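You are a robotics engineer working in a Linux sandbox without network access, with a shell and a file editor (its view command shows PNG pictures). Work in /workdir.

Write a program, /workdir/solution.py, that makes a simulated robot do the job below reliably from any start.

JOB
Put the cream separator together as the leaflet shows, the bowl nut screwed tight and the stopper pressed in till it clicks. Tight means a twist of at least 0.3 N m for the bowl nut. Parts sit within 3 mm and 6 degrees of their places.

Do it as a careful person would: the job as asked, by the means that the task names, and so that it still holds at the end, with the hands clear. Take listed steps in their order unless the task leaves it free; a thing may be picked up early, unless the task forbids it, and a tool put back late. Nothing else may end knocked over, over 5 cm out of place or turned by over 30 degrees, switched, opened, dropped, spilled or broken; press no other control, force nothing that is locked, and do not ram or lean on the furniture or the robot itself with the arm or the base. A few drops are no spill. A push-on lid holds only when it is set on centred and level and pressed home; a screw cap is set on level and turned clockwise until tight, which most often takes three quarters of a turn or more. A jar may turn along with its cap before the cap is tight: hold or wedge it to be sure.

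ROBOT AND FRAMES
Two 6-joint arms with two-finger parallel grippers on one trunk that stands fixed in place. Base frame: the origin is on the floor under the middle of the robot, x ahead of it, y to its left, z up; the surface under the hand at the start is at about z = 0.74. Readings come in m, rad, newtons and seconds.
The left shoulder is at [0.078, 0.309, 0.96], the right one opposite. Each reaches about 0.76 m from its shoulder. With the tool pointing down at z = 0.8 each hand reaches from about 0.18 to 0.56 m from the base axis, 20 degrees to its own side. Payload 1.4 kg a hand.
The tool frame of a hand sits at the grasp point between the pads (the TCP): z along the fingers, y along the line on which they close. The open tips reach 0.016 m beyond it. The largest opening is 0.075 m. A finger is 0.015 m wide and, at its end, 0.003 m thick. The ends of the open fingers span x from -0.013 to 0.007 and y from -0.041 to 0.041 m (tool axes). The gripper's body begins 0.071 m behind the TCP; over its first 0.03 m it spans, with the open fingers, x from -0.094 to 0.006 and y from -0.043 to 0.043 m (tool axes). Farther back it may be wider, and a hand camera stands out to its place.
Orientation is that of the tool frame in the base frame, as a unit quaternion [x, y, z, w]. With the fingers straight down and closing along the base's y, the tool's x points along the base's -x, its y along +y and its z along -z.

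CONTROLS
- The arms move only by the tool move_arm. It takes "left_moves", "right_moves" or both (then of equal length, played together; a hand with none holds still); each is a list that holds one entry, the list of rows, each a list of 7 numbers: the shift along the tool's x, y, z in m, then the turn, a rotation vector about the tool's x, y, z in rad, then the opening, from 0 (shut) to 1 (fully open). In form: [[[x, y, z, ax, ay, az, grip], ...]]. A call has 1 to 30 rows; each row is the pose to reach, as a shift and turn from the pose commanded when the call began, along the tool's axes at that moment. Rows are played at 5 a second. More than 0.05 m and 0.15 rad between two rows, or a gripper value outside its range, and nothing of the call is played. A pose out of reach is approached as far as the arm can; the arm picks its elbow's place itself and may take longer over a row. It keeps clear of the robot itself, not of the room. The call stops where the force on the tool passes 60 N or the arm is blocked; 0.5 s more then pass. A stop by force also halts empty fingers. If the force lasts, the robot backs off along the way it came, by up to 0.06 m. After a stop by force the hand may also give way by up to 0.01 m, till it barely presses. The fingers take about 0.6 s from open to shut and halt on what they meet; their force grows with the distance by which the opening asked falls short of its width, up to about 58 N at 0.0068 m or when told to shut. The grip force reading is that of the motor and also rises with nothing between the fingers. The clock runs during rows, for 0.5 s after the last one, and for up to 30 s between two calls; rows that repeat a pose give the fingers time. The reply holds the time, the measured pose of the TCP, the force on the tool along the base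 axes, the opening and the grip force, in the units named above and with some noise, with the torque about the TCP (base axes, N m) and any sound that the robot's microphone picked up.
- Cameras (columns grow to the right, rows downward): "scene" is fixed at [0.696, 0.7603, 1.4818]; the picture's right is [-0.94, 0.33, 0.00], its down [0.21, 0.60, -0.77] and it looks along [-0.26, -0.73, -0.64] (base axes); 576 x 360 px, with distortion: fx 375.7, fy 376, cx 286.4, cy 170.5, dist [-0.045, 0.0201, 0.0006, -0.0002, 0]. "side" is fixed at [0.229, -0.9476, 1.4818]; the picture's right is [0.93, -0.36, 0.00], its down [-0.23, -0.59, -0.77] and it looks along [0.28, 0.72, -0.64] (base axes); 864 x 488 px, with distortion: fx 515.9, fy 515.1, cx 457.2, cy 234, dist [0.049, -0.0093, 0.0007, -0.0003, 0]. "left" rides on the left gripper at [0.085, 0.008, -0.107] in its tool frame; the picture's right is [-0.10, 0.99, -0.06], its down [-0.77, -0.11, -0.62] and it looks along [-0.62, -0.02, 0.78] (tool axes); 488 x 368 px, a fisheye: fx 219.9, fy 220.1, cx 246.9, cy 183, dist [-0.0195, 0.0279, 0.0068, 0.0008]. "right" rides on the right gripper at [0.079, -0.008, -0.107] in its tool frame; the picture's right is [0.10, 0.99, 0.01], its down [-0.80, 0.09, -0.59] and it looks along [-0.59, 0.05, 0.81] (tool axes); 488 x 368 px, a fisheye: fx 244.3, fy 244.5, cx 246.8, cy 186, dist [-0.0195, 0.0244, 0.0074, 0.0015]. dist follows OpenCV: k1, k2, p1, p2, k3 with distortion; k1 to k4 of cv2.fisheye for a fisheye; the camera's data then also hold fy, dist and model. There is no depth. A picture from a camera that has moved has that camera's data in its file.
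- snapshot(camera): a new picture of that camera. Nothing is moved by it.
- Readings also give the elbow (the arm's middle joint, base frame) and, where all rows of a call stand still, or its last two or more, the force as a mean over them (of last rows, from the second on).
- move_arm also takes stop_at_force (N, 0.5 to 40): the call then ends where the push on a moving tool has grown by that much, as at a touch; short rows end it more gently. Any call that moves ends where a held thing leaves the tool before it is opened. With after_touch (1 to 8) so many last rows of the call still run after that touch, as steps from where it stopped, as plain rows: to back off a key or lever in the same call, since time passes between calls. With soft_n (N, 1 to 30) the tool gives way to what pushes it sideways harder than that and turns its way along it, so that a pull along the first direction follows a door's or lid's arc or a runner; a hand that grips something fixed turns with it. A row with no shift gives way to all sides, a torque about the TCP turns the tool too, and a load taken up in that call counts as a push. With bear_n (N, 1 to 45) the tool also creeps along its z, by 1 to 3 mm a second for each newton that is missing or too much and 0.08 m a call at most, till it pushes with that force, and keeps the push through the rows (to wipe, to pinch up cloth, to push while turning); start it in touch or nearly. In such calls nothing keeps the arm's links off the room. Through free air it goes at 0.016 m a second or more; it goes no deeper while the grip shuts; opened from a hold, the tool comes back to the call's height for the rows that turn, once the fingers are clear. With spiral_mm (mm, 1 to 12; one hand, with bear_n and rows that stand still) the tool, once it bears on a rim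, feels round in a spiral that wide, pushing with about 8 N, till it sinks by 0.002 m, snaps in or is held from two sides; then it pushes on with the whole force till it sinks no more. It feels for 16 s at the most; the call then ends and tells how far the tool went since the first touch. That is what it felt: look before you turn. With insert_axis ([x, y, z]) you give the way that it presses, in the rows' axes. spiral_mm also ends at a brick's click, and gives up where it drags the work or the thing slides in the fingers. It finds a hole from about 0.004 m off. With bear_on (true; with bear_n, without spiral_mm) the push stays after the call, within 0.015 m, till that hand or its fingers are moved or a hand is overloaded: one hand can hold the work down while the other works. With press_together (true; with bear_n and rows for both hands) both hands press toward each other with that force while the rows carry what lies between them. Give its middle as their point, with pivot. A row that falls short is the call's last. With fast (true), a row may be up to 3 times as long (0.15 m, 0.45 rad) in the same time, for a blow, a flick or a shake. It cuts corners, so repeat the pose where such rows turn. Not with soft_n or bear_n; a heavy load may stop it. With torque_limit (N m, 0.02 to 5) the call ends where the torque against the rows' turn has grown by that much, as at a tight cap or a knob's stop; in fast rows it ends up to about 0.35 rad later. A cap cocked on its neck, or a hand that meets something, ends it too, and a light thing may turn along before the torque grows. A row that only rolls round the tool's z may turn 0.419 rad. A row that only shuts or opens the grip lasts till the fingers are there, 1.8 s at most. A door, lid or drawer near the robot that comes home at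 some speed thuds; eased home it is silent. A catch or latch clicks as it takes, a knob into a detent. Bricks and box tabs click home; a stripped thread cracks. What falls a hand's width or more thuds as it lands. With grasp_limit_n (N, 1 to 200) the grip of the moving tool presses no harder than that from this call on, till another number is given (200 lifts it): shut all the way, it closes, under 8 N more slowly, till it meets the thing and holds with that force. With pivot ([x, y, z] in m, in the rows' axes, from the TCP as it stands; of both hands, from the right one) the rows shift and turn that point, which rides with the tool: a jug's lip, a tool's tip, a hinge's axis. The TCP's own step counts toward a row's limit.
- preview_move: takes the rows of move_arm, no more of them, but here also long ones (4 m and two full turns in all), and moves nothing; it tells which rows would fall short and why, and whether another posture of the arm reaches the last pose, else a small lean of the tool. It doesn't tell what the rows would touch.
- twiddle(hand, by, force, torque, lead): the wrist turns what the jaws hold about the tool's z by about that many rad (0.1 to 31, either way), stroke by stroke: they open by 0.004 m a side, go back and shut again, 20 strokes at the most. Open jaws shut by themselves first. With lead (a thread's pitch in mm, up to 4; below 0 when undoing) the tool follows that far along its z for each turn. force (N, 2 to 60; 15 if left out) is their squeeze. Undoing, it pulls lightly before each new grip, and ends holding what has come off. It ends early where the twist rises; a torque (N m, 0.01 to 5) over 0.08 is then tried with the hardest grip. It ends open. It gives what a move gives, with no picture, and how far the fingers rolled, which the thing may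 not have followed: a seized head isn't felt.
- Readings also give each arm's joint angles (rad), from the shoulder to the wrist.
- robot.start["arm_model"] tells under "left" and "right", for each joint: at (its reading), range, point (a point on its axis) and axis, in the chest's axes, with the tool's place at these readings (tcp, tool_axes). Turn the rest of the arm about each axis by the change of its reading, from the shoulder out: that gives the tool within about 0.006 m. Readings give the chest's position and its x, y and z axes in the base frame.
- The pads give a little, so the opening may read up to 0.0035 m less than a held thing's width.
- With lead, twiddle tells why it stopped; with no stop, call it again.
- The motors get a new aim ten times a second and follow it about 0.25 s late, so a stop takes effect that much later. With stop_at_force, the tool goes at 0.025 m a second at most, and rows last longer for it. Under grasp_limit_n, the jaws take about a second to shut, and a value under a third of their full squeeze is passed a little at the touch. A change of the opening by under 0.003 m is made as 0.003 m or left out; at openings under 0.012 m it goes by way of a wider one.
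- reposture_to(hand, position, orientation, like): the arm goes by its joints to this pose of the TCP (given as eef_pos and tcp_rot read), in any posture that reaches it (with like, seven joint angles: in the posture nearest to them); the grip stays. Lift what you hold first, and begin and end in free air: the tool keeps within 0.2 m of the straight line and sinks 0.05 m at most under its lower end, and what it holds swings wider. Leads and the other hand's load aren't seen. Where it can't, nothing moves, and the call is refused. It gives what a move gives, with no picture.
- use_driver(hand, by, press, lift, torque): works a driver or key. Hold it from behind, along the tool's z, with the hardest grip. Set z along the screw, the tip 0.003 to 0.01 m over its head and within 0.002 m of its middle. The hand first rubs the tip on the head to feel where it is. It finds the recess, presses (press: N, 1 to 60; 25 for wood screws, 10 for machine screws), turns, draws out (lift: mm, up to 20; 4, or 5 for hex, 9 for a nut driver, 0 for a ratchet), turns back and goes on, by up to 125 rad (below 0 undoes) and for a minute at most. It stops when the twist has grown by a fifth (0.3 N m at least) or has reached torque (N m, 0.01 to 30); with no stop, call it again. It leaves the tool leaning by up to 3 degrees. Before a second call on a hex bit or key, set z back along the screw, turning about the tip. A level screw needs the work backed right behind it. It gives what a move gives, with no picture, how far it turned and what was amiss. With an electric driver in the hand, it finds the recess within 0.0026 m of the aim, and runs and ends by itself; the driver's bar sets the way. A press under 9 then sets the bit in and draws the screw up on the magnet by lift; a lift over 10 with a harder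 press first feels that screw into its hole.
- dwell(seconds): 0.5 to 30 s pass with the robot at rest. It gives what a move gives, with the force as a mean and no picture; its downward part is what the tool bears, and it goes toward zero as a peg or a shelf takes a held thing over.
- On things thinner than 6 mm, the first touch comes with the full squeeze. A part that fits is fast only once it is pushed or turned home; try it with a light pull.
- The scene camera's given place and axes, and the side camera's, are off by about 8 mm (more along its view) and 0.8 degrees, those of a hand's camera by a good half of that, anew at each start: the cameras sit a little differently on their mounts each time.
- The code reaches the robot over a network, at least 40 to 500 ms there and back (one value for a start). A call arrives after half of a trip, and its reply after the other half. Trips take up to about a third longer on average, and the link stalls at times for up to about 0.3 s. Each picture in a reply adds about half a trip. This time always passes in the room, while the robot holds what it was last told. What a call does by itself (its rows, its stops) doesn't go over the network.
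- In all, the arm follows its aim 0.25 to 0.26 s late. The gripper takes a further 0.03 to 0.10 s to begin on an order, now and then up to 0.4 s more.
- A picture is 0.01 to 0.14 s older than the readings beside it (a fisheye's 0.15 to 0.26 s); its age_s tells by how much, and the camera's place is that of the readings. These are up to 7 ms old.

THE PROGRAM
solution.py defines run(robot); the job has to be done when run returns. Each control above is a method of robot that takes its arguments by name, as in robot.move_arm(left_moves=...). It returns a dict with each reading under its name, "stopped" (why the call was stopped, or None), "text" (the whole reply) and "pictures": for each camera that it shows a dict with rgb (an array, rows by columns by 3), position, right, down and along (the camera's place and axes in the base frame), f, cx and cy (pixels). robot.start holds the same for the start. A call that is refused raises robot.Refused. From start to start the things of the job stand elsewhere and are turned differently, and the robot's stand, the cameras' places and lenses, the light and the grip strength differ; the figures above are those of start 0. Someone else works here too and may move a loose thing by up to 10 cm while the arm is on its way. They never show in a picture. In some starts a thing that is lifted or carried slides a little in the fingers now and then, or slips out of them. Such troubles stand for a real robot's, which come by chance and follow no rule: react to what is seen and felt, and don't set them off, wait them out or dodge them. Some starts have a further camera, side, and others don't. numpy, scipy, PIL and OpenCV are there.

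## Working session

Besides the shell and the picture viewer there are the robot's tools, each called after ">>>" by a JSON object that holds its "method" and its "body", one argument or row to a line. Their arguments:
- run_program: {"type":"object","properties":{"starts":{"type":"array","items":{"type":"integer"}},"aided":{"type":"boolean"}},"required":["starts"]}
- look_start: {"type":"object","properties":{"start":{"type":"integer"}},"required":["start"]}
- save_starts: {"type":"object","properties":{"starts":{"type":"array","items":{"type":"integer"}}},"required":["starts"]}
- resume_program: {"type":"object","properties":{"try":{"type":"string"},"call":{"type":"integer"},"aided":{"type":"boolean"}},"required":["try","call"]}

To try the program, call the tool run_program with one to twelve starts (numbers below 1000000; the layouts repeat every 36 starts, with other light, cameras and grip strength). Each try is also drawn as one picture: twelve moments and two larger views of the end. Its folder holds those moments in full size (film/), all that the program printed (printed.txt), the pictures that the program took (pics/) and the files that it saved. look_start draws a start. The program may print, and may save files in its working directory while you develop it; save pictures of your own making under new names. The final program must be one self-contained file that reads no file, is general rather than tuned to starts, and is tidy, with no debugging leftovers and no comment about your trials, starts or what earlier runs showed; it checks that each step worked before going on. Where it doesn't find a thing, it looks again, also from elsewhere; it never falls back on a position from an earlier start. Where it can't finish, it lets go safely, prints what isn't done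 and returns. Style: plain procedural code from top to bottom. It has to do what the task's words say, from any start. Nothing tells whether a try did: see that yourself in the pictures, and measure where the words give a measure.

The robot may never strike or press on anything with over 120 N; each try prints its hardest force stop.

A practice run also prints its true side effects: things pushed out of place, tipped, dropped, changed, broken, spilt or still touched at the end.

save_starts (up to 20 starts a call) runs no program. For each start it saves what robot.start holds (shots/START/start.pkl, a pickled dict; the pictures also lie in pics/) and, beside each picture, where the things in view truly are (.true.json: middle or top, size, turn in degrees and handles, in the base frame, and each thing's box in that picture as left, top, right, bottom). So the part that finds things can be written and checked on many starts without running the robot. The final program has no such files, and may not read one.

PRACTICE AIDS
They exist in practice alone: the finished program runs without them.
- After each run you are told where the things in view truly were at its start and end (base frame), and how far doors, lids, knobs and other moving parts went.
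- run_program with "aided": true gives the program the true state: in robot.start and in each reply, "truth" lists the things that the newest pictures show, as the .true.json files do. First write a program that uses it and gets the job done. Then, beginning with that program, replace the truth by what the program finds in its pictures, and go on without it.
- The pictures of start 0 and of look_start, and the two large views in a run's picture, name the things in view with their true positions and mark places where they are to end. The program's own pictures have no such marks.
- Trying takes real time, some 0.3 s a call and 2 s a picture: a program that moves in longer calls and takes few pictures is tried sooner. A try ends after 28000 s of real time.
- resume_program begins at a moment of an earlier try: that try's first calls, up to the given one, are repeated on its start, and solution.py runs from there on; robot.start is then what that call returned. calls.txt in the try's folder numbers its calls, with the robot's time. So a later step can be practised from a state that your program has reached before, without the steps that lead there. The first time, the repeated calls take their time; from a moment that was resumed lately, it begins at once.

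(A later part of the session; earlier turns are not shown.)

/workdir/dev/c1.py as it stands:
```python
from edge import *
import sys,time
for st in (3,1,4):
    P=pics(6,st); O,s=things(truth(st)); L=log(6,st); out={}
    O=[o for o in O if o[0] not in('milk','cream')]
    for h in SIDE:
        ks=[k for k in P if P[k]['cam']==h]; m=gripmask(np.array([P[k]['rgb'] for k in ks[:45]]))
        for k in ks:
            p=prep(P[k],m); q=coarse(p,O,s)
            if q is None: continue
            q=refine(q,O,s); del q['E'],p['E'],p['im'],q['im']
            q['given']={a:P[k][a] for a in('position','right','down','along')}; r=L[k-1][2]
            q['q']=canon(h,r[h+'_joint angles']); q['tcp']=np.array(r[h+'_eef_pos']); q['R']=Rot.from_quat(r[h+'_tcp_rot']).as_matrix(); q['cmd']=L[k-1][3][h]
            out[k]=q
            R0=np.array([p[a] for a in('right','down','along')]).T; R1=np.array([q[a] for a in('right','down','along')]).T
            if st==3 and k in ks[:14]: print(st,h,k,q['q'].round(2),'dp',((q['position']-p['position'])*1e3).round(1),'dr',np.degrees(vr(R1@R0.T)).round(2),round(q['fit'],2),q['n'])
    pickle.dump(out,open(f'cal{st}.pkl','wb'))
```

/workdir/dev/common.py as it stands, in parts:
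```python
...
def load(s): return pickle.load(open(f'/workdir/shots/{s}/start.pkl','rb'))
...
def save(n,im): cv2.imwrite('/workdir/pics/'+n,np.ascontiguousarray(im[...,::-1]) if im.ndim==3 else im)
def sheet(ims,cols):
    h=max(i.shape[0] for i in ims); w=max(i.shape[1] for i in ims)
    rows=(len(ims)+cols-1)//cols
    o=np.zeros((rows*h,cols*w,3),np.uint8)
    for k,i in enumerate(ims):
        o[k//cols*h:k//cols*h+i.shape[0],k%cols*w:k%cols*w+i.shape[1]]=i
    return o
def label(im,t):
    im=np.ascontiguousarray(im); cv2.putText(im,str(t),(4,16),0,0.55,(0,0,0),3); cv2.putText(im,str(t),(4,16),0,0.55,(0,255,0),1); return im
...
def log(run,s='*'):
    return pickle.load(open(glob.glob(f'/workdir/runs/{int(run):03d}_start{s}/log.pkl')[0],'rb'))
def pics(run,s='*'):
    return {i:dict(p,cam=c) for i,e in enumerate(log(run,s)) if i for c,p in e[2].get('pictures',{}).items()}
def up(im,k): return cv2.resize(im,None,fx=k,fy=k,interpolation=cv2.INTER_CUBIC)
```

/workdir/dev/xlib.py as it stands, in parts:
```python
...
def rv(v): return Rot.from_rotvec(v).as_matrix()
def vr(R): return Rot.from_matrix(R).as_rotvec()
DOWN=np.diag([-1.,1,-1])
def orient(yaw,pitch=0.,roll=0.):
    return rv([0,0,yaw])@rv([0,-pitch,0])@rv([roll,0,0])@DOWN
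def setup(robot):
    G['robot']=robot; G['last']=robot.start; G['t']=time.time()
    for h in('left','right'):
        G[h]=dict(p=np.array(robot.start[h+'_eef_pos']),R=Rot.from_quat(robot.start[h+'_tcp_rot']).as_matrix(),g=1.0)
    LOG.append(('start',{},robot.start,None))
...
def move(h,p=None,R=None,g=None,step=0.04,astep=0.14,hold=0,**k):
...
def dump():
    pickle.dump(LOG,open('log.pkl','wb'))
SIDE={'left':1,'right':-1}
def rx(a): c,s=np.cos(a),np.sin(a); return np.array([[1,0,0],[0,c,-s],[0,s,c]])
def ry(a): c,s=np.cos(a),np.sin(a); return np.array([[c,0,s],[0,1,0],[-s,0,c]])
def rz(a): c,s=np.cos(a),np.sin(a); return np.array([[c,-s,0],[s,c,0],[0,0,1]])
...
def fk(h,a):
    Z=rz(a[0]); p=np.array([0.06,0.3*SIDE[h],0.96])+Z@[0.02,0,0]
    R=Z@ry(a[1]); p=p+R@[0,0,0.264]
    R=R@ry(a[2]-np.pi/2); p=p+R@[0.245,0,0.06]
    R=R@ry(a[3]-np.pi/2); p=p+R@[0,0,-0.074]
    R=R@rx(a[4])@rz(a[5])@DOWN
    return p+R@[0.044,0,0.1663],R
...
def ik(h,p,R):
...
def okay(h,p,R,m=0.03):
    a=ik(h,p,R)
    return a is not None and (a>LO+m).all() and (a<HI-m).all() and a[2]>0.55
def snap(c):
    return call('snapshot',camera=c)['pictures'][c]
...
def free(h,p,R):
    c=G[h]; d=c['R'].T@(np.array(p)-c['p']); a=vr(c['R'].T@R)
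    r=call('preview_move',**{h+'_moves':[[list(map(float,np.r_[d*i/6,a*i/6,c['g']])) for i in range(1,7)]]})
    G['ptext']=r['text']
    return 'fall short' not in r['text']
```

View /workdir/pics/a.png

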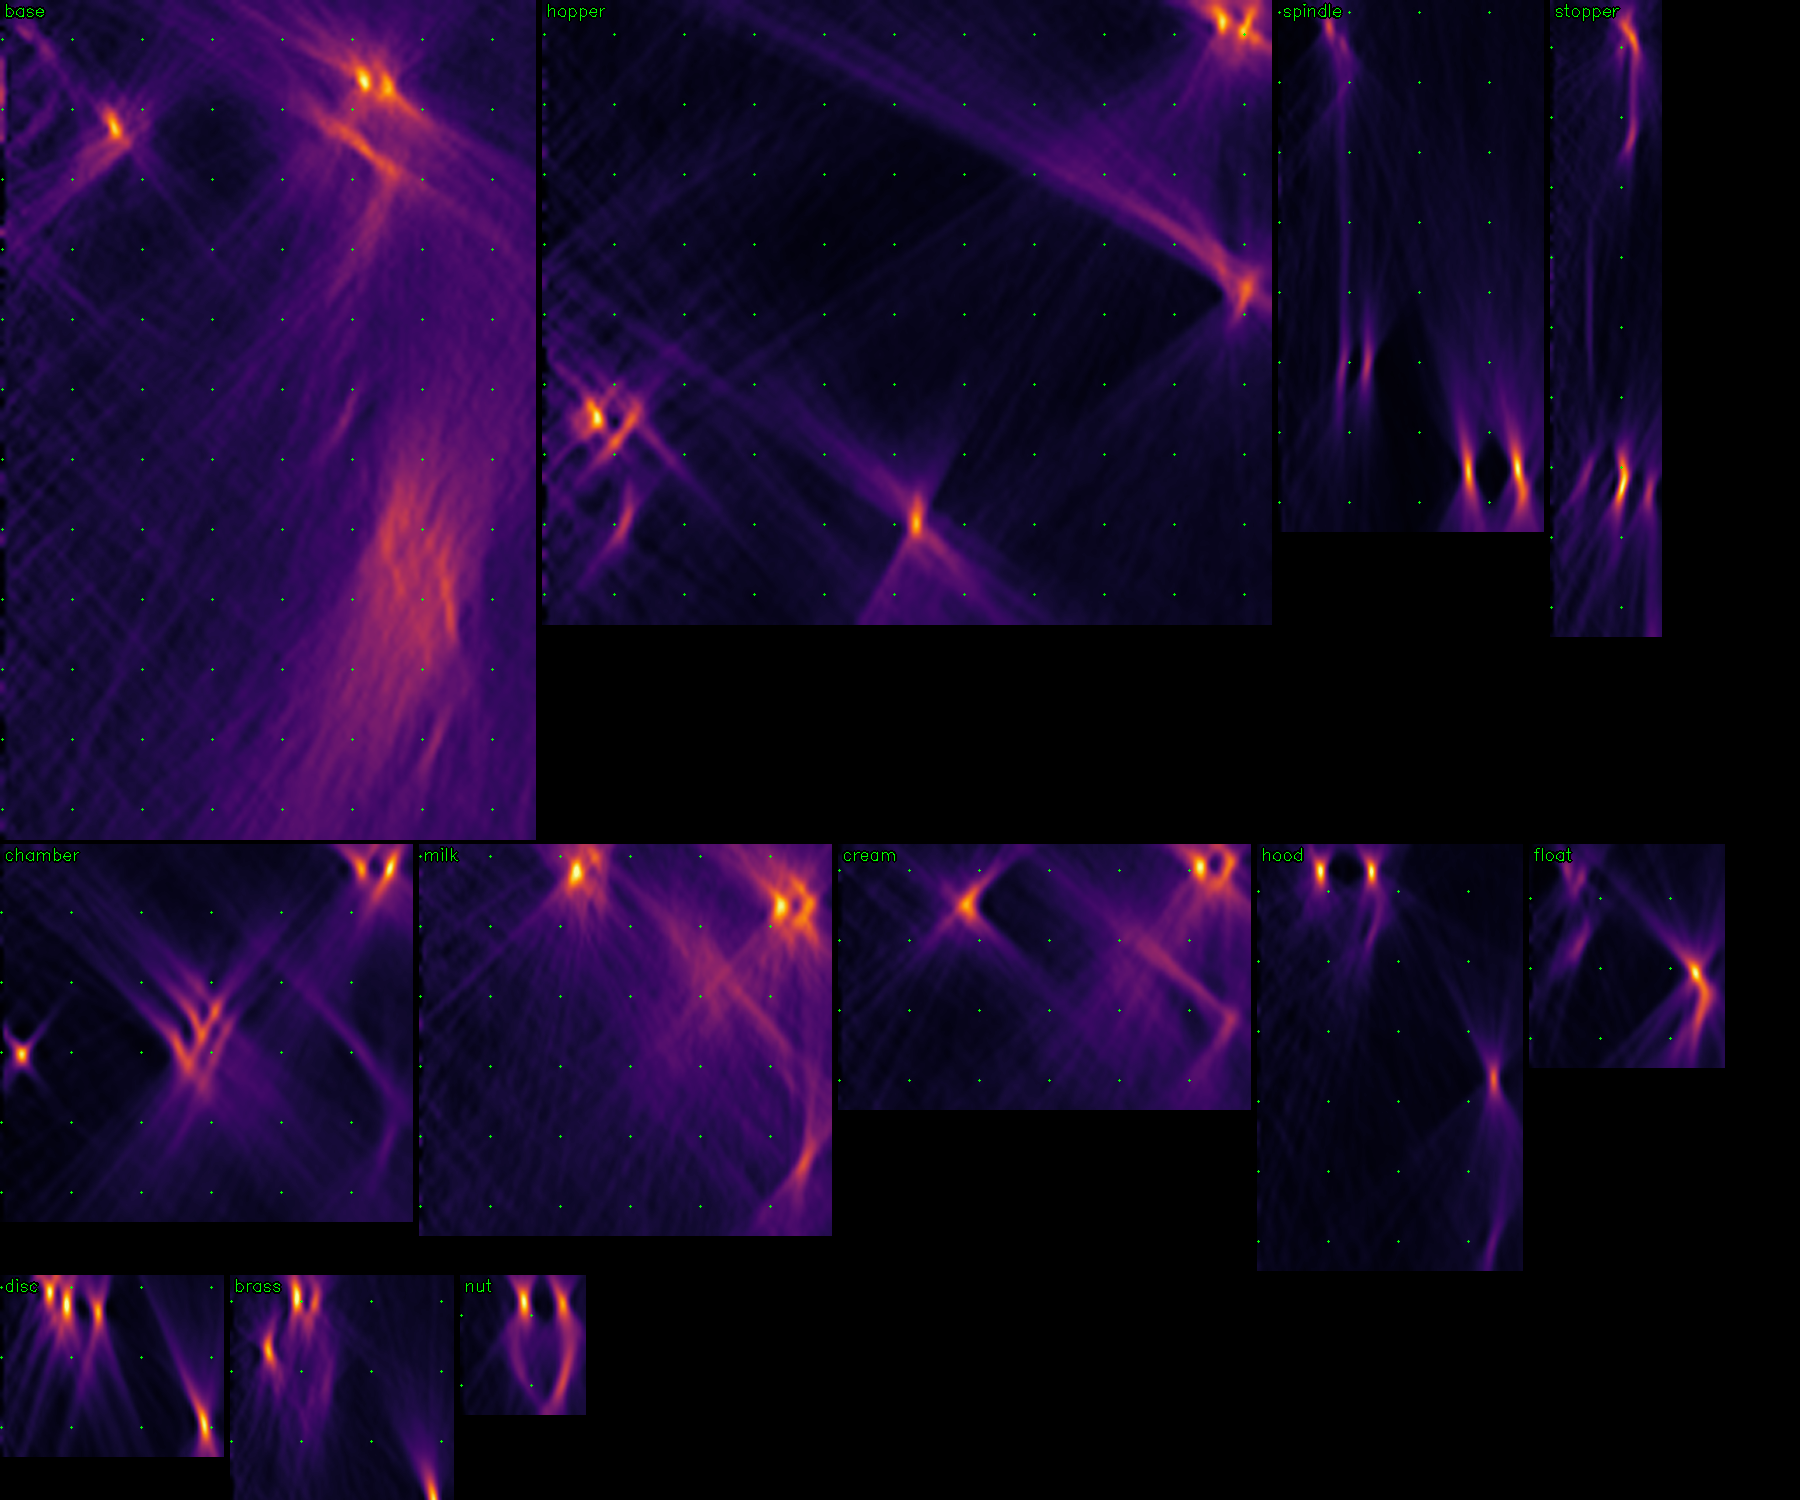

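```bash
cd /workdir/dev; python3 - <<'E'
s=open('edge.py').read()
a=s.index('PROF={'); b=s.index('NAMES=')
s=s[:a]+'''PROF={
'base':[(0,5),(62,5),(63.5,30),(52,44),(52,89),(55,91.5),(55,103),(52,103),(52,95),(16,95),(16,97),(0,97)],
'spindle':[(0,0),(34,0),(34,4.5),(27,4.5),(12.5,19.5),(8.8,19.5),(8.8,65.5),(7,68),(0,68)],
'disc':[(27.5,0),(29,0.7),(14,16.8),(9.4,17),(9.4,15.5),(13,15.5),(27.5,0)],
'brass':[(27.5,0),(29,1),(13.7,17.3),(11.8,17.3),(11.8,30),(9.4,30),(9.4,15.5),(13,15.5),(27.5,0)],
'hood':[(31,0),(33.5,0),(33.5,23),(16,43),(16,53),(9.2,53),(9.2,43),(31,22),(31,0)],
'nut':[(9,0),(14.5,0),(14.5,12),(9,12),(9,0)],
'float':[(0,0),(24,0),(24,9),(7,9),(7,22.5),(5,24),(0,24)],
'stopper':[(0,0),(7,0),(7,14),(10,14),(10,17),(5,18),(5,67),(11.8,67),(11.8,81),(10,83),(0,83)],
'chamber':[(0,0),(51,0),(51,7),(55,7),(55,46),(51.8,46),(51.8,19.5),(28.5,19.5),(28.5,23),(26,23),(26,19.5),(3,19.5),(3,0)],
'milk':[(49,0),(51,0),(51,7),(55,7),(55,43),(51.8,43),(51.8,15),(43,15),(42,33),(24.5,48),(22.5,48),(40,31),(40,12),(49,12),(49,0)],
'cream':[(49,0),(51,0),(51,7),(55,7),(55,30),(51.8,30),(51.8,13),(18,25),(49,11),(49,0)],
'hopper':[(0,0),(51,0),(51,7),(55,7),(100,44),(100,81),(96.8,81),(96.8,46),(53.2,10),(11.3,10),(11.3,25),(7.5,25),(7.5,0)],
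}
'''+s[b:]
open('edge.py','w').write(s)
s=open('c1.py').read()
s=s.replace("O=[o for o in O if o[0] not in('milk','cream')]","O.append(('base',pickle.load(open('base.pkl','rb'))[st]))").replace("st==3 and k","st==30 and k")
open('c1.py','w').write(s)
E
python3 c1.py
cat > c5.py <<'E'
from edge import *
from scipy.optimize import least_squares
def chain(h,a):
    Z=rz(a[0]); p0=np.array([0.06,0.3*SIDE[h],0.96]); p1=p0+Z@[0.02,0,0]
    R=Z@ry(a[1]); p2=p1+R@[0,0,0.264]
    R=R@ry(a[2]-np.pi/2); p3=p2+R@[0.245,0,0.06]
    R=R@ry(a[3]-np.pi/2); p4=p3+R@[0,0,-0.074]; x=R[:,0]
    R=R@rx(a[4])@rz(a[5])@DOWN
    return np.array([p0,p1,p2,p3,p4,p4]),np.array([[0,0,1],Z[:,1],Z[:,1],Z[:,1],x,-R[:,2]]),p4+R@[0.044,0,0.1663],R
def torque(h,a):
    P,A,t,R=chain(h,a); cm=[(1,1.4,(P[1]+P[2])/2),(2,1.0,(P[2]+P[3])/2),(3,0.45,(P[3]+P[4])/2),(4,0.4,P[4]),(5,0.6,P[4]+R@[0,0,0.07]),(5,0.1,t+R@[0.08,0,-0.105])]
    return np.array([sum(m*9.81*np.cross(c-P[j],[0,0,-1])@A[j] for k,m,c in cm if k>=j) for j in range(6)])
def Rc(p): return np.array([p[a] for a in('right','down','along')]).T
if __name__=='__main__':
  for st in(3,1,4):
    P=list(pickle.load(open(f'cal{st}.pkl','rb')).values())
    for h in SIDE:
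        Q=[p for p in P if p['cam']==h][:46]; Q=[p for p in Q if p['fit']>0.6 and p['n']>700]
        tq=[torque(h,p['q']) for p in Q]
        def res(x,mode,raw=False):
            o=[]
            for p,tt in zip(Q,tq):
                t0,R0=fk(h,p['q']); mt=R0.T@(p['given']['position']-t0); mR=R0.T@Rc(p['given'])
                t,R=fk(h,p['q']+x[:6]+(mode>0)*x[12:18]*tt)
                c=t+R@(mt+x[6:9]); Rr=R@rv(x[9:12])@mR
                if mode>1: c=rv(x[21:24])@(c-[.06,.3*SIDE[h],.92])+[.06,.3*SIDE[h],.92]+x[18:21]; Rr=rv(x[21:24])@Rr
                Z=rz(p['q'][0]).T
                o.append(np.r_[Z@(p['position']-c)*1e3,Z@np.degrees(vr(Rc(p)@Rr.T))*4])
            if raw: return np.array(o)/[1,1,1,4,4,4]
            return np.r_[np.ravel(o),x[:6]/.05,x[6:9]/.004,x[9:12]/.008,x[12:18]/.03,x[18:21]/.005,x[21:]/.01]
        for mode in(0,1,2):
            r=least_squares(res,np.zeros(24),args=(mode,),loss='soft_l1'); x=r.x; e=res(x,mode,True)
            print(st,h,len(Q),mode,'res',(1.48*np.median(abs(e),0)).round(2),'dq',np.degrees(x[:6]).round(1),'m',(x[6:9]*1e3).round(1),np.degrees(x[9:12]).round(1),*(['c',np.degrees(x[12:18]).round(2)] if mode else []),*([(x[18:21]*1e3).round(1),np.degrees(x[21:]).round(1)] if mode>1 else []))
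E
python3 c5.py
```

```text
3 left 42 0 res [1.79 2.86 1.27 0.28 0.19 0.16] dq [-0.3  0.7 -0.9  1.7  1.2 -0.8] m [ 1.2 -1.3 -5.4] [ 0.5 -0.2  0.1]
3 left 42 1 res [1.55 2.8  1.15 0.26 0.27 0.16] dq [-0.3  0.9 -4.3  1.7  1.1 -0.8] m [ 1.  -1.4 -5.4] [ 0.5 -0.2  0.1] c [ 0.   -0.03  0.65 -0.29 -0.39 -0.21]
3 left 42 2 res [0.58 0.82 0.41 0.12 0.11 0.14] dq [-0.  -0.1  0.2  1.9  0.7 -1. ] m [ 2.2 -0.9 -8.3] [ 0.4 -0.2  0. ] c [ 0.    0.05 -0.04  0.39  0.72  1.18] [ 6.8 -2.5 -4.3] [ 0.2 -0.7 -0. ]
3 right 45 0 res [2.6  4.49 2.01 0.37 0.21 0.12] dq [-0.6  0.6 -1.4  3.4  0.3  4.1] m [-1.7  3.  -1.6] [-0.1 -0.4 -0.1]
3 right 45 1 res [2.2  4.17 1.51 0.33 0.27 0.1 ] dq [-0.7  1.3 -5.   3.2  0.4  4.1] m [-1.6  3.3 -3.2] [-0.1 -0.5 -0.1] c [ 0.   -0.07  0.7  -0.5  -0.83 -0.72]
3 right 45 2 res [0.99 1.48 0.64 0.18 0.12 0.12] dq [-0.2  0.2  2.3  2.   0.6  3.5] m [  1.1   3.8 -11. ] [-0.2 -0.6 -0.1] c [ 0.    0.   -0.25  0.26 -0.32  0.54] [12.2  0.4 -3.2] [-0.2 -0.7 -0. ]
1 left 46 0 res [1.59 1.56 1.78 0.2  0.22 0.15] dq [-0.1 -0.9  2.3 -2.9 -0.1  1.4] m [-2.1 -2.  -8.1] [-0.1 -0.2  0. ]
1 left 46 1 res [1.5  1.42 1.16 0.19 0.26 0.16] dq [-0.1 -1.5  4.7 -2.7 -0.2  1.5] m [-2.2 -1.9 -7.3] [-0.1 -0.3  0. ] c [ 0.    0.08 -0.47  0.29 -0.46  1.7 ]
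1 left 46 2 res [0.66 1.01 0.62 0.1  0.17 0.13] dq [ 0.2 -0.4  0.1 -1.4 -0.6  1.4] m [-2.5 -1.8 -3.6] [-0.1 -0.2  0. ] c [0.   0.04 0.02 0.19 0.08 0.83] [-5.3  1.7 -2.7] [ 0.3 -0.5  0. ]
1 right 17 0 res [1.68 4.13 3.13 0.23 0.29 0.09] dq [ 0.4 -1.   4.4 -6.4 -0.7 -1.1] m [  5.9  -2.3 -18.9] [ 0.4 -0.3  0.1]
1 right 17 1 res [1.59 3.56 1.93 0.28 0.3  0.13] dq [ 0.4 -2.1 13.2 -6.  -0.6 -1.1] m [  5.4  -1.8 -16.7] [ 0.4 -0.3  0.1] c [-0.    0.11 -1.76  1.65 -0.06  1.1 ]
1 right 17 2 res [0.43 0.71 0.22 0.16 0.12 0.12] dq [ 0.   0.3 -0.4 -3.6 -0.4 -0.8] m [ 3.3 -1.1 -5.1] [ 0.3 -0.1  0. ] c [-0.    0.04  0.2  -0.19  0.85  0.19] [-11.7   2.2   1.4] [-0.3 -0.9 -0. ]
4 left 42 0 res [2.97 6.39 2.99 0.49 0.26 0.16] dq [ 0.8  2.  -3.5  5.7 -1.3 -1.4] m [5.3 0.3 8.9] [ 0.2 -0.7  0. ]
4 left 42 1 res [2.79 6.5  2.54 0.52 0.31 0.16] dq [ 0.8  2.7 -7.8  5.6 -1.3 -1.4] m [5.1 0.1 8.2] [ 0.3 -0.9  0. ] c [-0.   -0.08  0.82 -0.33 -2.86 -1.45]
4 left 42 2 res [0.73 0.84 0.53 0.1  0.19 0.14] dq [ 0.6  0.2  0.5  5.4 -1.6 -1.2] m [ 7.  -0.2 -1.4] [ 0.  -0.9  0. ] c [ 0.    0.09 -0.21  0.78  0.44  1.08] [ 19.2  -0.1 -11.6] [-0.  -1.6  0. ]
4 right 40 0 res [2.29 1.75 1.4  0.18 0.33 0.19] dq [ 0.4 -0.5  1.8 -2.7  0.1  1. ] m [ -0.5  -0.2 -13.7] [ 0.3 -0.1  0. ]
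4 right 40 1 res [1.73 1.42 0.98 0.18 0.25 0.17] dq [ 0.4 -1.5  4.6 -2.5  0.2  1. ] m [ -0.7  -0.3 -12. ] [ 0.3 -0.2 -0. ] c [ 0.    0.09 -0.56  0.39 -0.24  1.41]
4 right 40 2 res [0.57 0.64 0.4  0.06 0.08 0.15] dq [-0.3  0.2  0.2 -1.2  0.9  1.4] m [-1.4 -0.6 -9.7] [ 0.4 -0.  -0. ] c [ 0.    0.04 -0.1   0.19  0.52  0.71] [-6.   0.5 -3.6] [-0.3 -0.8 -0. ]
```

```bash
cd /workdir/dev; cat > c6.py <<'E'
from c5 import *
from xlib import ik
for st in(3,1,4):
    P=list(pickle.load(open(f'cal{st}.pkl','rb')).values())
    for h in SIDE:
        Q=[p for p in P if p['cam']==h]
        for a,b in zip(Q,Q[1:]): b['dir']=np.tanh((b['q']-a['q'])/0.01)
        S=Q[45:]; Q=[p for p in Q[1:45] if p['fit']>0.6 and p['n']>450]
        tq=[torque(h,p['q']) for p in Q]
        mt=np.mean([p['R'].T@(p['given']['position']-p['tcp']) for p in Q],0); mR=Rot.from_matrix([p['R'].T@Rc(p['given']) for p in Q]).mean().as_matrix()
        for p in Q+S:
            R=Rc(p['given'])@mR.T; p['a']=ik(h,p['given']['position']-R@mt,R)
        def res(x,mode,raw=False,Q=Q):
            o=[]
            for p in Q:
                tt=p.setdefault('tq',None)
                if tt is None: tt=p['tq']=torque(h,p['q'])
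                t,R=fk(h,p['a']+x[:6]+x[12:18]*tt+(mode>0)*x[24:30]*p['dir']+(mode>1)*x[30:36]*np.tanh(tt/0.03))
                c=t+R@(mt+x[6:9]); Rr=R@rv(x[9:12])@mR
                c=rv(x[21:24])@(c-[.06,.3*SIDE[h],.92])+[.06,.3*SIDE[h],.92]+x[18:21]; Rr=rv(x[21:24])@Rr
                Z=rz(p['q'][0]).T; dr=vr(Rc(p)@Rr.T)
                o.append(np.r_[Z@(p['position']-c+np.cross(dr,t-c))*1e3,Z@np.degrees(dr)*4])
            if raw: return np.array(o)/[1,1,1,4,4,4]
            return np.r_[np.ravel(o)*2,x[:6]/.05,x[6:9]/.004,x[9:12]/.008,x[12:18]/.03,x[18:21]/.015,x[21:24]/.02,x[24:]/.005]
        for mode in(0,1,2):
            r=least_squares(res,np.zeros(36),args=(mode,),loss='soft_l1'); x=r.x; e=res(x,mode,True)
            print(st,h,len(Q),mode,'res',(1.48*np.median(abs(e),0)).round(2))
        print('   dq',np.degrees(x[:6]).round(1),'m',(x[6:9]*1e3).round(1),np.degrees(x[9:12]).round(1),'c',np.degrees(x[12:18]).round(2),(x[18:21]*1e3).round(1),np.degrees(x[21:24]).round(1),'\n   bl',(x[24:]*1e3).round(1))
        if st==3 and h=='left':
            e=res(x,0,True,S)
            for p,q in zip(S,e): print((rz(p['q'][0]).T@(p['tcp']-S[0]['tcp'])*1e3).round(1),(q-e[0]).round(2))
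E
python3 c6.py
```

```text
3 left 44 0 res [0.45 0.85 0.32 0.11 0.11 0.14]
3 left 44 1 res [0.39 0.57 0.25 0.1  0.12 0.06]
3 left 44 2 res [0.43 0.54 0.23 0.11 0.11 0.06]
   dq [-0.2 -0.2 -0.1  1.9  0.7 -1. ] m [ 2.4 -0.9 -8.7] [ 0.4 -0.2  0.1] c [ 0.    0.05 -0.01  0.23  0.66  0.55] [ 7.  -2.4 -4.8] [ 0.2 -0.7  0.1] 
   bl [-1.8 -0.2  0.1 -0.2 -0.4 -0.4  0.   4.1 -0.   0.8  0.5  0.7]
[0. 0. 0.] [0. 0. 0. 0. 0. 0.]
[ 0.  -0.1 -2.1] [ 0.26  0.39 -0.12  0.01  0.04  0.05]
[ 1.6  0.3 -1.5] [ 0.05  0.26 -0.24  0.    0.01  0.04]
[ 5.1  0.1 -1.1] [ 0.03  0.48 -0.22 -0.   -0.    0.09]
[ 3.7 -0.1 -1.5] [ 0.29  0.34 -0.55 -0.01  0.06  0.06]
[ 0.6  0.  -2.6] [ 0.17  0.56 -0.26 -0.    0.02  0.07]
[-0.9 -0.2 -2.4] [-0.02  0.45 -0.56  0.01  0.06  0.08]
[-2.5  0.1 -2.1] [ 0.14  0.65 -0.44 -0.01  0.07  0.08]
[-4.1  0.1 -2.8] [ 0.23  0.63 -0.47  0.01  0.08  0.08]
[-6.9  0.  -2.2] [ 0.38  0.48 -0.22  0.02  0.06  0.06]
[-2.4 -0.3 -1.8] [ 0.39  0.64  0.56 -0.02 -0.07  0.08]
[-1.8  0.7 -1.1] [ 0.17  0.23 -0.1  -0.01  0.03  0.03]
[-1.9  2.3 -1.1] [ 0.23  0.2  -0.18  0.01  0.04  0.02]
[-1.5  5.6 -0.9] [ 0.05  0.38 -0.2   0.02  0.03  0.05]
[-1.5  4.3 -1. ] [-0.06  1.48 -0.32 -0.    0.03  0.23]
[-1.2  2.9 -0.7] [ 0.11  1.79 -0.37 -0.    0.04  0.26]
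[-1.1  1.2 -0.9] [-0.11  1.52 -0.29 -0.   -0.02  0.27]
[-1.2  0.2 -0.7] [ 0.07  1.66 -0.12 -0.02  0.01  0.26]
[-1.  -2.  -0.9] [-0.05  1.55 -0.31  0.01  0.01  0.26]
[-1.7 -5.6 -0.6] [ 0.1   1.54 -0.05 -0.03  0.05  0.27]
[-1.2 -0.7 -0.7] [ 0.2   0.24 -0.13 -0.    0.07  0.01]
[-1.9 -0.4 -0.2] [ 0.25 -0.1  -0.29 -0.    0.06  0.  ]
[-1.6 -0.3  1. ] [ 0.13  0.16 -0.15 -0.    0.02  0.04]
[-2.6 -0.1  2.5] [-0.02  0.55 -0.47  0.01  0.07  0.04]
[-1.4  0.3  2.3] [-0.1   0.24 -0.24 -0.    0.03  0.02]
[-0.3  0.1  1.8] [ 0.35  0.3  -0.11  0.    0.02  0.06]
[-1.1 -0.1 -0.1] [ 0.03  0.2  -0.09 -0.    0.05  0.04]
[-0.5 -0.  -1.2] [ 0.01  0.49 -0.04  0.01  0.02  0.07]
[-0.5 -0.1 -3.1] [ 0.06  0.38 -0.21 -0.    0.06  0.06]
[-0.8  0.2 -6.2] [ 0.02  0.18 -0.22 -0.01  0.04  0.02]
[-1.4  0.2 -3.1] [ 0.16  0.33 -0.45 -0.01  0.01  0.04]
3 right 43 0 res [0.86 1.14 0.61 0.16 0.21 0.11]
3 right 43 1 res [0.66 0.89 0.53 0.14 0.2  0.08]
3 right 43 2 res [0.58 0.88 0.49 0.15 0.2  0.08]
   dq [-0.3  0.1  2.1  2.3  0.6  3.6] m [  1.    3.9 -11.8] [-0.2 -0.6 -0.1] c [-0.    0.04 -0.24  0.22  0.02 -0.18] [12.7  1.1 -5.2] [-0.1 -0.8  0.1] 
   bl [-1.8 -1.5 -1.1 -0.1 -0.9 -0.8  0.  -1.5  0.3  0.9 -0.5  0.3]
1 left 44 0 res [0.52 0.87 0.32 0.1  0.14 0.13]
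1 left 44 1 res [0.5  0.64 0.29 0.1  0.17 0.09]
1 left 44 2 res [0.43 0.68 0.29 0.09 0.16 0.09]
   dq [ 0.3 -0.2  0.4 -1.4 -0.6  1.5] m [-2.3 -1.8 -4.2] [-0.1 -0.2  0. ] c [ 0.    0.04 -0.04  0.13 -0.01 -0.17] [-4.9  1.9 -3. ] [ 0.2 -0.6 -0.2] 
   bl [-1.9 -0.6 -0.7 -0.5 -0.7 -0.5 -0.  -0.   0.1  0.7  0.7  0.3]
1 right 19 0 res [0.45 0.8  0.62 0.15 0.11 0.13]
1 right 19 1 res [0.54 0.33 0.51 0.11 0.05 0.1 ]
1 right 19 2 res [0.56 0.33 0.47 0.11 0.06 0.1 ]
   dq [-0.3  0.7 -1.6 -3.4 -0.3 -0.8] m [ 3.6 -1.1 -4.3] [ 0.3 -0.   0. ] c [ 0.    0.04  0.36 -0.34  0.92  0.05] [-12.4   1.8   1. ] [-0.3 -1.1  0.2] 
   bl [-2.2 -0.6 -0.3 -0.1 -1.1 -2.   0.   0.1 -0.2  0.8  0.1  1. ]
4 left 43 0 res [0.6  0.8  0.54 0.11 0.21 0.14]
4 left 43 1 res [0.71 0.76 0.48 0.11 0.18 0.1 ]
4 left 43 2 res [0.51 0.64 0.49 0.12 0.16 0.09]
   dq [ 0.5  0.2  0.3  5.7 -1.6 -1.1] m [ 7.3  0.1 -2.1] [ 0.  -0.9  0. ] c [ 0.    0.1  -0.24  0.6  -0.1   0.43] [ 19.4   0.2 -14. ] [-0.  -1.7 -0.1] 
   bl [-2.1 -0.2  0.4 -0.  -1.1  0.2 -0.   0.   0.   2.3  1.   0.2]
4 right 43 0 res [0.4  0.99 0.37 0.06 0.09 0.16]
4 right 43 1 res [0.3  0.58 0.34 0.05 0.08 0.11]
4 right 43 2 res [0.28 0.56 0.31 0.05 0.06 0.11]
   dq [-0.3  0.2 -0.6 -1.3  0.9  1.4] m [-1.7 -0.5 -8.8] [ 0.3 -0.  -0. ] c [ 0.    0.03  0.07  0.05  0.98 -0.27] [-6.7  0.1 -2.1] [-0.3 -0.9  0. ] 
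   bl [-1.9  0.3  0.3 -0.2 -0.2  0.1 -0.   3.3 -0.1 -0.2 -0.7  0.5]
```

```bash
cd /workdir/dev; sed -i 's/^def report(h,t=.*/def report(h,t="",quiet=False):/' xlib.py; cat > x4.py <<'E'
def run(robot):
    setup(robot)
    rng=np.random.default_rng(0)
    move('right',[0.3,-0.42,1.02],orient(-0.3,0.2))
    move('left',[0.3,0.42,1.02],orient(0.3,0.2))
    for h in SIDE:
        for i in range(7):
            y=SIDE[h]*(0.45-0.05*i)
            move(h,[0.33+0.02*(i%3),y,0.92],orient(SIDE[h]*(-0.3-0.2*(i%4)),-0.15+0.05*(i%2)))
            for g in (1,0.5,0)[::1 if i%2==0 else -1]:
                move(h,g=g,hold=1); snap(h)
        move(h,[0.3,0.42*SIDE[h],1.02],orient(0.3*SIDE[h],0.2),g=1)
    for h,o in(('left','right'),('right','left')):
        s=SIDE[h]
        move(o,[0.38,-0.13*s,0.95],orient(0,0.0))
        for p,R in (([0.40,0.05*s,1.0],orient(-1.2*s,0.9)),([0.36,0.03*s,0.96],orient(-1.1*s,1.1)),([0.3,0.03*s,1.0],orient(-0.9*s,0.8))):
            if okay(h,p,R) and free(h,p,R): move(h,p,R); snap(h)
            else: print('no',ik(h,p,R))
        snap('side'); snap('scene')
        move(h,[0.3,0.42*s,1.02],orient(0.3*s,0.2))
    dump()
E
cat xlib.py x4.py > ../solution.py
```

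```text
(no output)
```

>>> {"method": "run_program", "body": {
  "starts": [3,4],
  "aided": true
}}

```text
start 3: the program ran to its end; ended at 96 s after 128 calls; force stops 0; side effects: none; picture: runs/007_start3/film.png
truly, at the start (base frame, m): bowl spindle middle [0.357, -0.136, 0.783], turned 57.0 degrees; cone disc middle [0.302, 0.41, 0.784], turned -96.0 degrees; cone disc middle [0.293, 0.327, 0.784], turned -96.0 degrees; cone disc middle [0.285, 0.244, 0.784], turned -96.0 degrees; cone disc middle [0.276, 0.16, 0.784], turned -96.0 degrees; cone disc middle [0.39, 0.401, 0.784], turned -96.0 degrees; cone disc middle [0.381, 0.318, 0.784], turned -96.0 degrees; brass top disc middle [0.372, 0.234, 0.79], turned -96.0 degrees; bowl hood middle [0.385, -0.218, 0.775], turned 140.0 degrees; white milk spout middle [0.237, -0.363, 0.773], turned -70.0 degrees; yellow cream spout middle [0.559, 0.357, 0.763], turned 38.0 degrees; float chamber middle [0.537, 0.12, 0.772], turned 63.0 degrees; blue float middle [0.554, 0.004, 0.76], turned -130.0 degrees; milk hopper middle [0.563, -0.259, 0.79], turned -175.0 degrees; bowl nut middle [0.234, -0.158, 0.754], turned 88.0 degrees; black stopper middle [0.363, 0.151, 0.816], turned -96.0 degrees
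truly, at the end (base frame, m): bowl spindle middle [0.357, -0.136, 0.783], turned 57.0 degrees; cone disc middle [0.302, 0.41, 0.784], turned -96.0 degrees; cone disc middle [0.293, 0.327, 0.784], turned -96.0 degrees; cone disc middle [0.285, 0.244, 0.784], turned -96.0 degrees; cone disc middle [0.276, 0.16, 0.784], turned -96.0 degrees; cone disc middle [0.39, 0.401, 0.784], turned -96.0 degrees; cone disc middle [0.381, 0.318, 0.784], turned -96.0 degrees; brass top disc middle [0.372, 0.234, 0.79], turned -96.0 degrees; bowl hood middle [0.385, -0.218, 0.775], turned 140.0 degrees; white milk spout middle [0.237, -0.363, 0.773], turned -70.0 degrees; yellow cream spout middle [0.559, 0.357, 0.763], turned 38.0 degrees; float chamber middle [0.537, 0.12, 0.772], turned 63.0 degrees; blue float middle [0.554, 0.004, 0.76], turned -130.0 degrees; milk hopper middle [0.563, -0.259, 0.79], turned -175.0 degrees; bowl nut middle [0.234, -0.158, 0.754], turned 88.0 degrees; black stopper middle [0.363, 0.151, 0.816], turned -96.0 degrees

start 4: the program ran to its end; ended at 113 s after 128 calls; force stops 0; side effects: none; picture: runs/007_start4/film.png
truly, at the start (base frame, m): bowl spindle middle [0.335, -0.114, 0.776], turned 152.0 degrees; cone disc middle [0.357, 0.402, 0.777], turned -92.0 degrees; cone disc middle [0.355, 0.325, 0.777], turned -92.0 degrees; cone disc middle [0.353, 0.248, 0.777], turned -92.0 degrees; cone disc middle [0.35, 0.171, 0.777], turned -92.0 degrees; cone disc middle [0.438, 0.4, 0.777], turned -92.0 degrees; cone disc middle [0.436, 0.323, 0.777], turned -92.0 degrees; brass top disc middle [0.433, 0.246, 0.783], turned -92.0 degrees; bowl hood middle [0.615, -0.039, 0.769], turned -93.0 degrees; white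 milk spout middle [0.397, -0.428, 0.767], turned -111.0 degrees; yellow cream spout middle [0.57, 0.374, 0.758], turned -50.0 degrees; float chamber middle [0.611, 0.149, 0.766], turned -23.0 degrees; blue float middle [0.33, -0.039, 0.755], turned 115.0 degrees; milk hopper middle [0.666, -0.26, 0.782], turned 126.0 degrees; bowl nut middle [0.326, 0.081, 0.749], turned -17.0 degrees; black stopper middle [0.431, 0.169, 0.806], turned -92.0 degrees
truly, at the end (base frame, m): bowl spindle middle [0.335, -0.114, 0.776], turned 152.0 degrees; cone disc middle [0.357, 0.402, 0.777], turned -92.0 degrees; cone disc middle [0.355, 0.325, 0.777], turned -92.0 degrees; cone disc middle [0.353, 0.248, 0.777], turned -92.0 degrees; cone disc middle [0.35, 0.171, 0.777], turned -92.0 degrees; cone disc middle [0.438, 0.4, 0.777], turned -92.0 degrees; cone disc middle [0.436, 0.323, 0.777], turned -92.0 degrees; brass top disc middle [0.433, 0.246, 0.783], turned -92.0 degrees; bowl hood middle [0.615, -0.039, 0.769], turned -93.0 degrees; white milk spout middle [0.397, -0.428, 0.767], turned -111.0 degrees; yellow cream spout middle [0.57, 0.374, 0.758], turned -50.0 degrees; float chamber middle [0.611, 0.149, 0.766], turned -23.0 degrees; blue float middle [0.33, -0.039, 0.755], turned 115.0 degrees; milk hopper middle [0.666, -0.26, 0.782], turned 126.0 degrees; bowl nut middle [0.326, 0.081, 0.749], turned -17.0 degrees; black stopper middle [0.431, 0.169, 0.806], turned -92.0 degrees
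```

```bash
cd /workdir/dev; python3 - <<'E'
from edge import *
P=pics(7,3); ks=list(P)[42:]; print([(k,P[k]['cam']) for k in ks])
def gam(i): return (255*(i/255.)**0.6).astype(np.uint8)
ims=[label(up(gam(P[k]['rgb'][::-1,::-1]),1.8),k) for k in ks if P[k]['cam'] in SIDE]
save('a.png',sheet([ims[i] for i in (0,1,2,4)],2))
ks=list(P)[:21]; L=log(7,3); ims=[]
for g in(1,0.5,0):
    A=[P[k]['rgb'] for k in ks if L[k-1][3]['left']['g']==g]; print([L[k-1][2]['left_grip_width'] for k in ks if L[k-1][3]['left']['g']==g])
    m=np.median(A,0); im=up(np.clip(m*2.6,0,255).astype(np.uint8)[::-1,::-1][60:240,90:380],4)
    ims.append(im)
save('b.png',sheet([ims[0],ims[2]],1))
E
```

```text
[(106, 'left'), (109, 'left'), (112, 'left'), (113, 'side'), (114, 'scene'), (119, 'right'), (122, 'right'), (125, 'right'), (126, 'side'), (127, 'scene')]
[0.0749, 0.0749, 0.0749, 0.0749, 0.0749, 0.0749, 0.0749]
[0.038, 0.038, 0.038, 0.038, 0.038, 0.038, 0.038]
[0.0, 0.0, 0.0, 0.0, 0.0, 0.0, 0.0]
```

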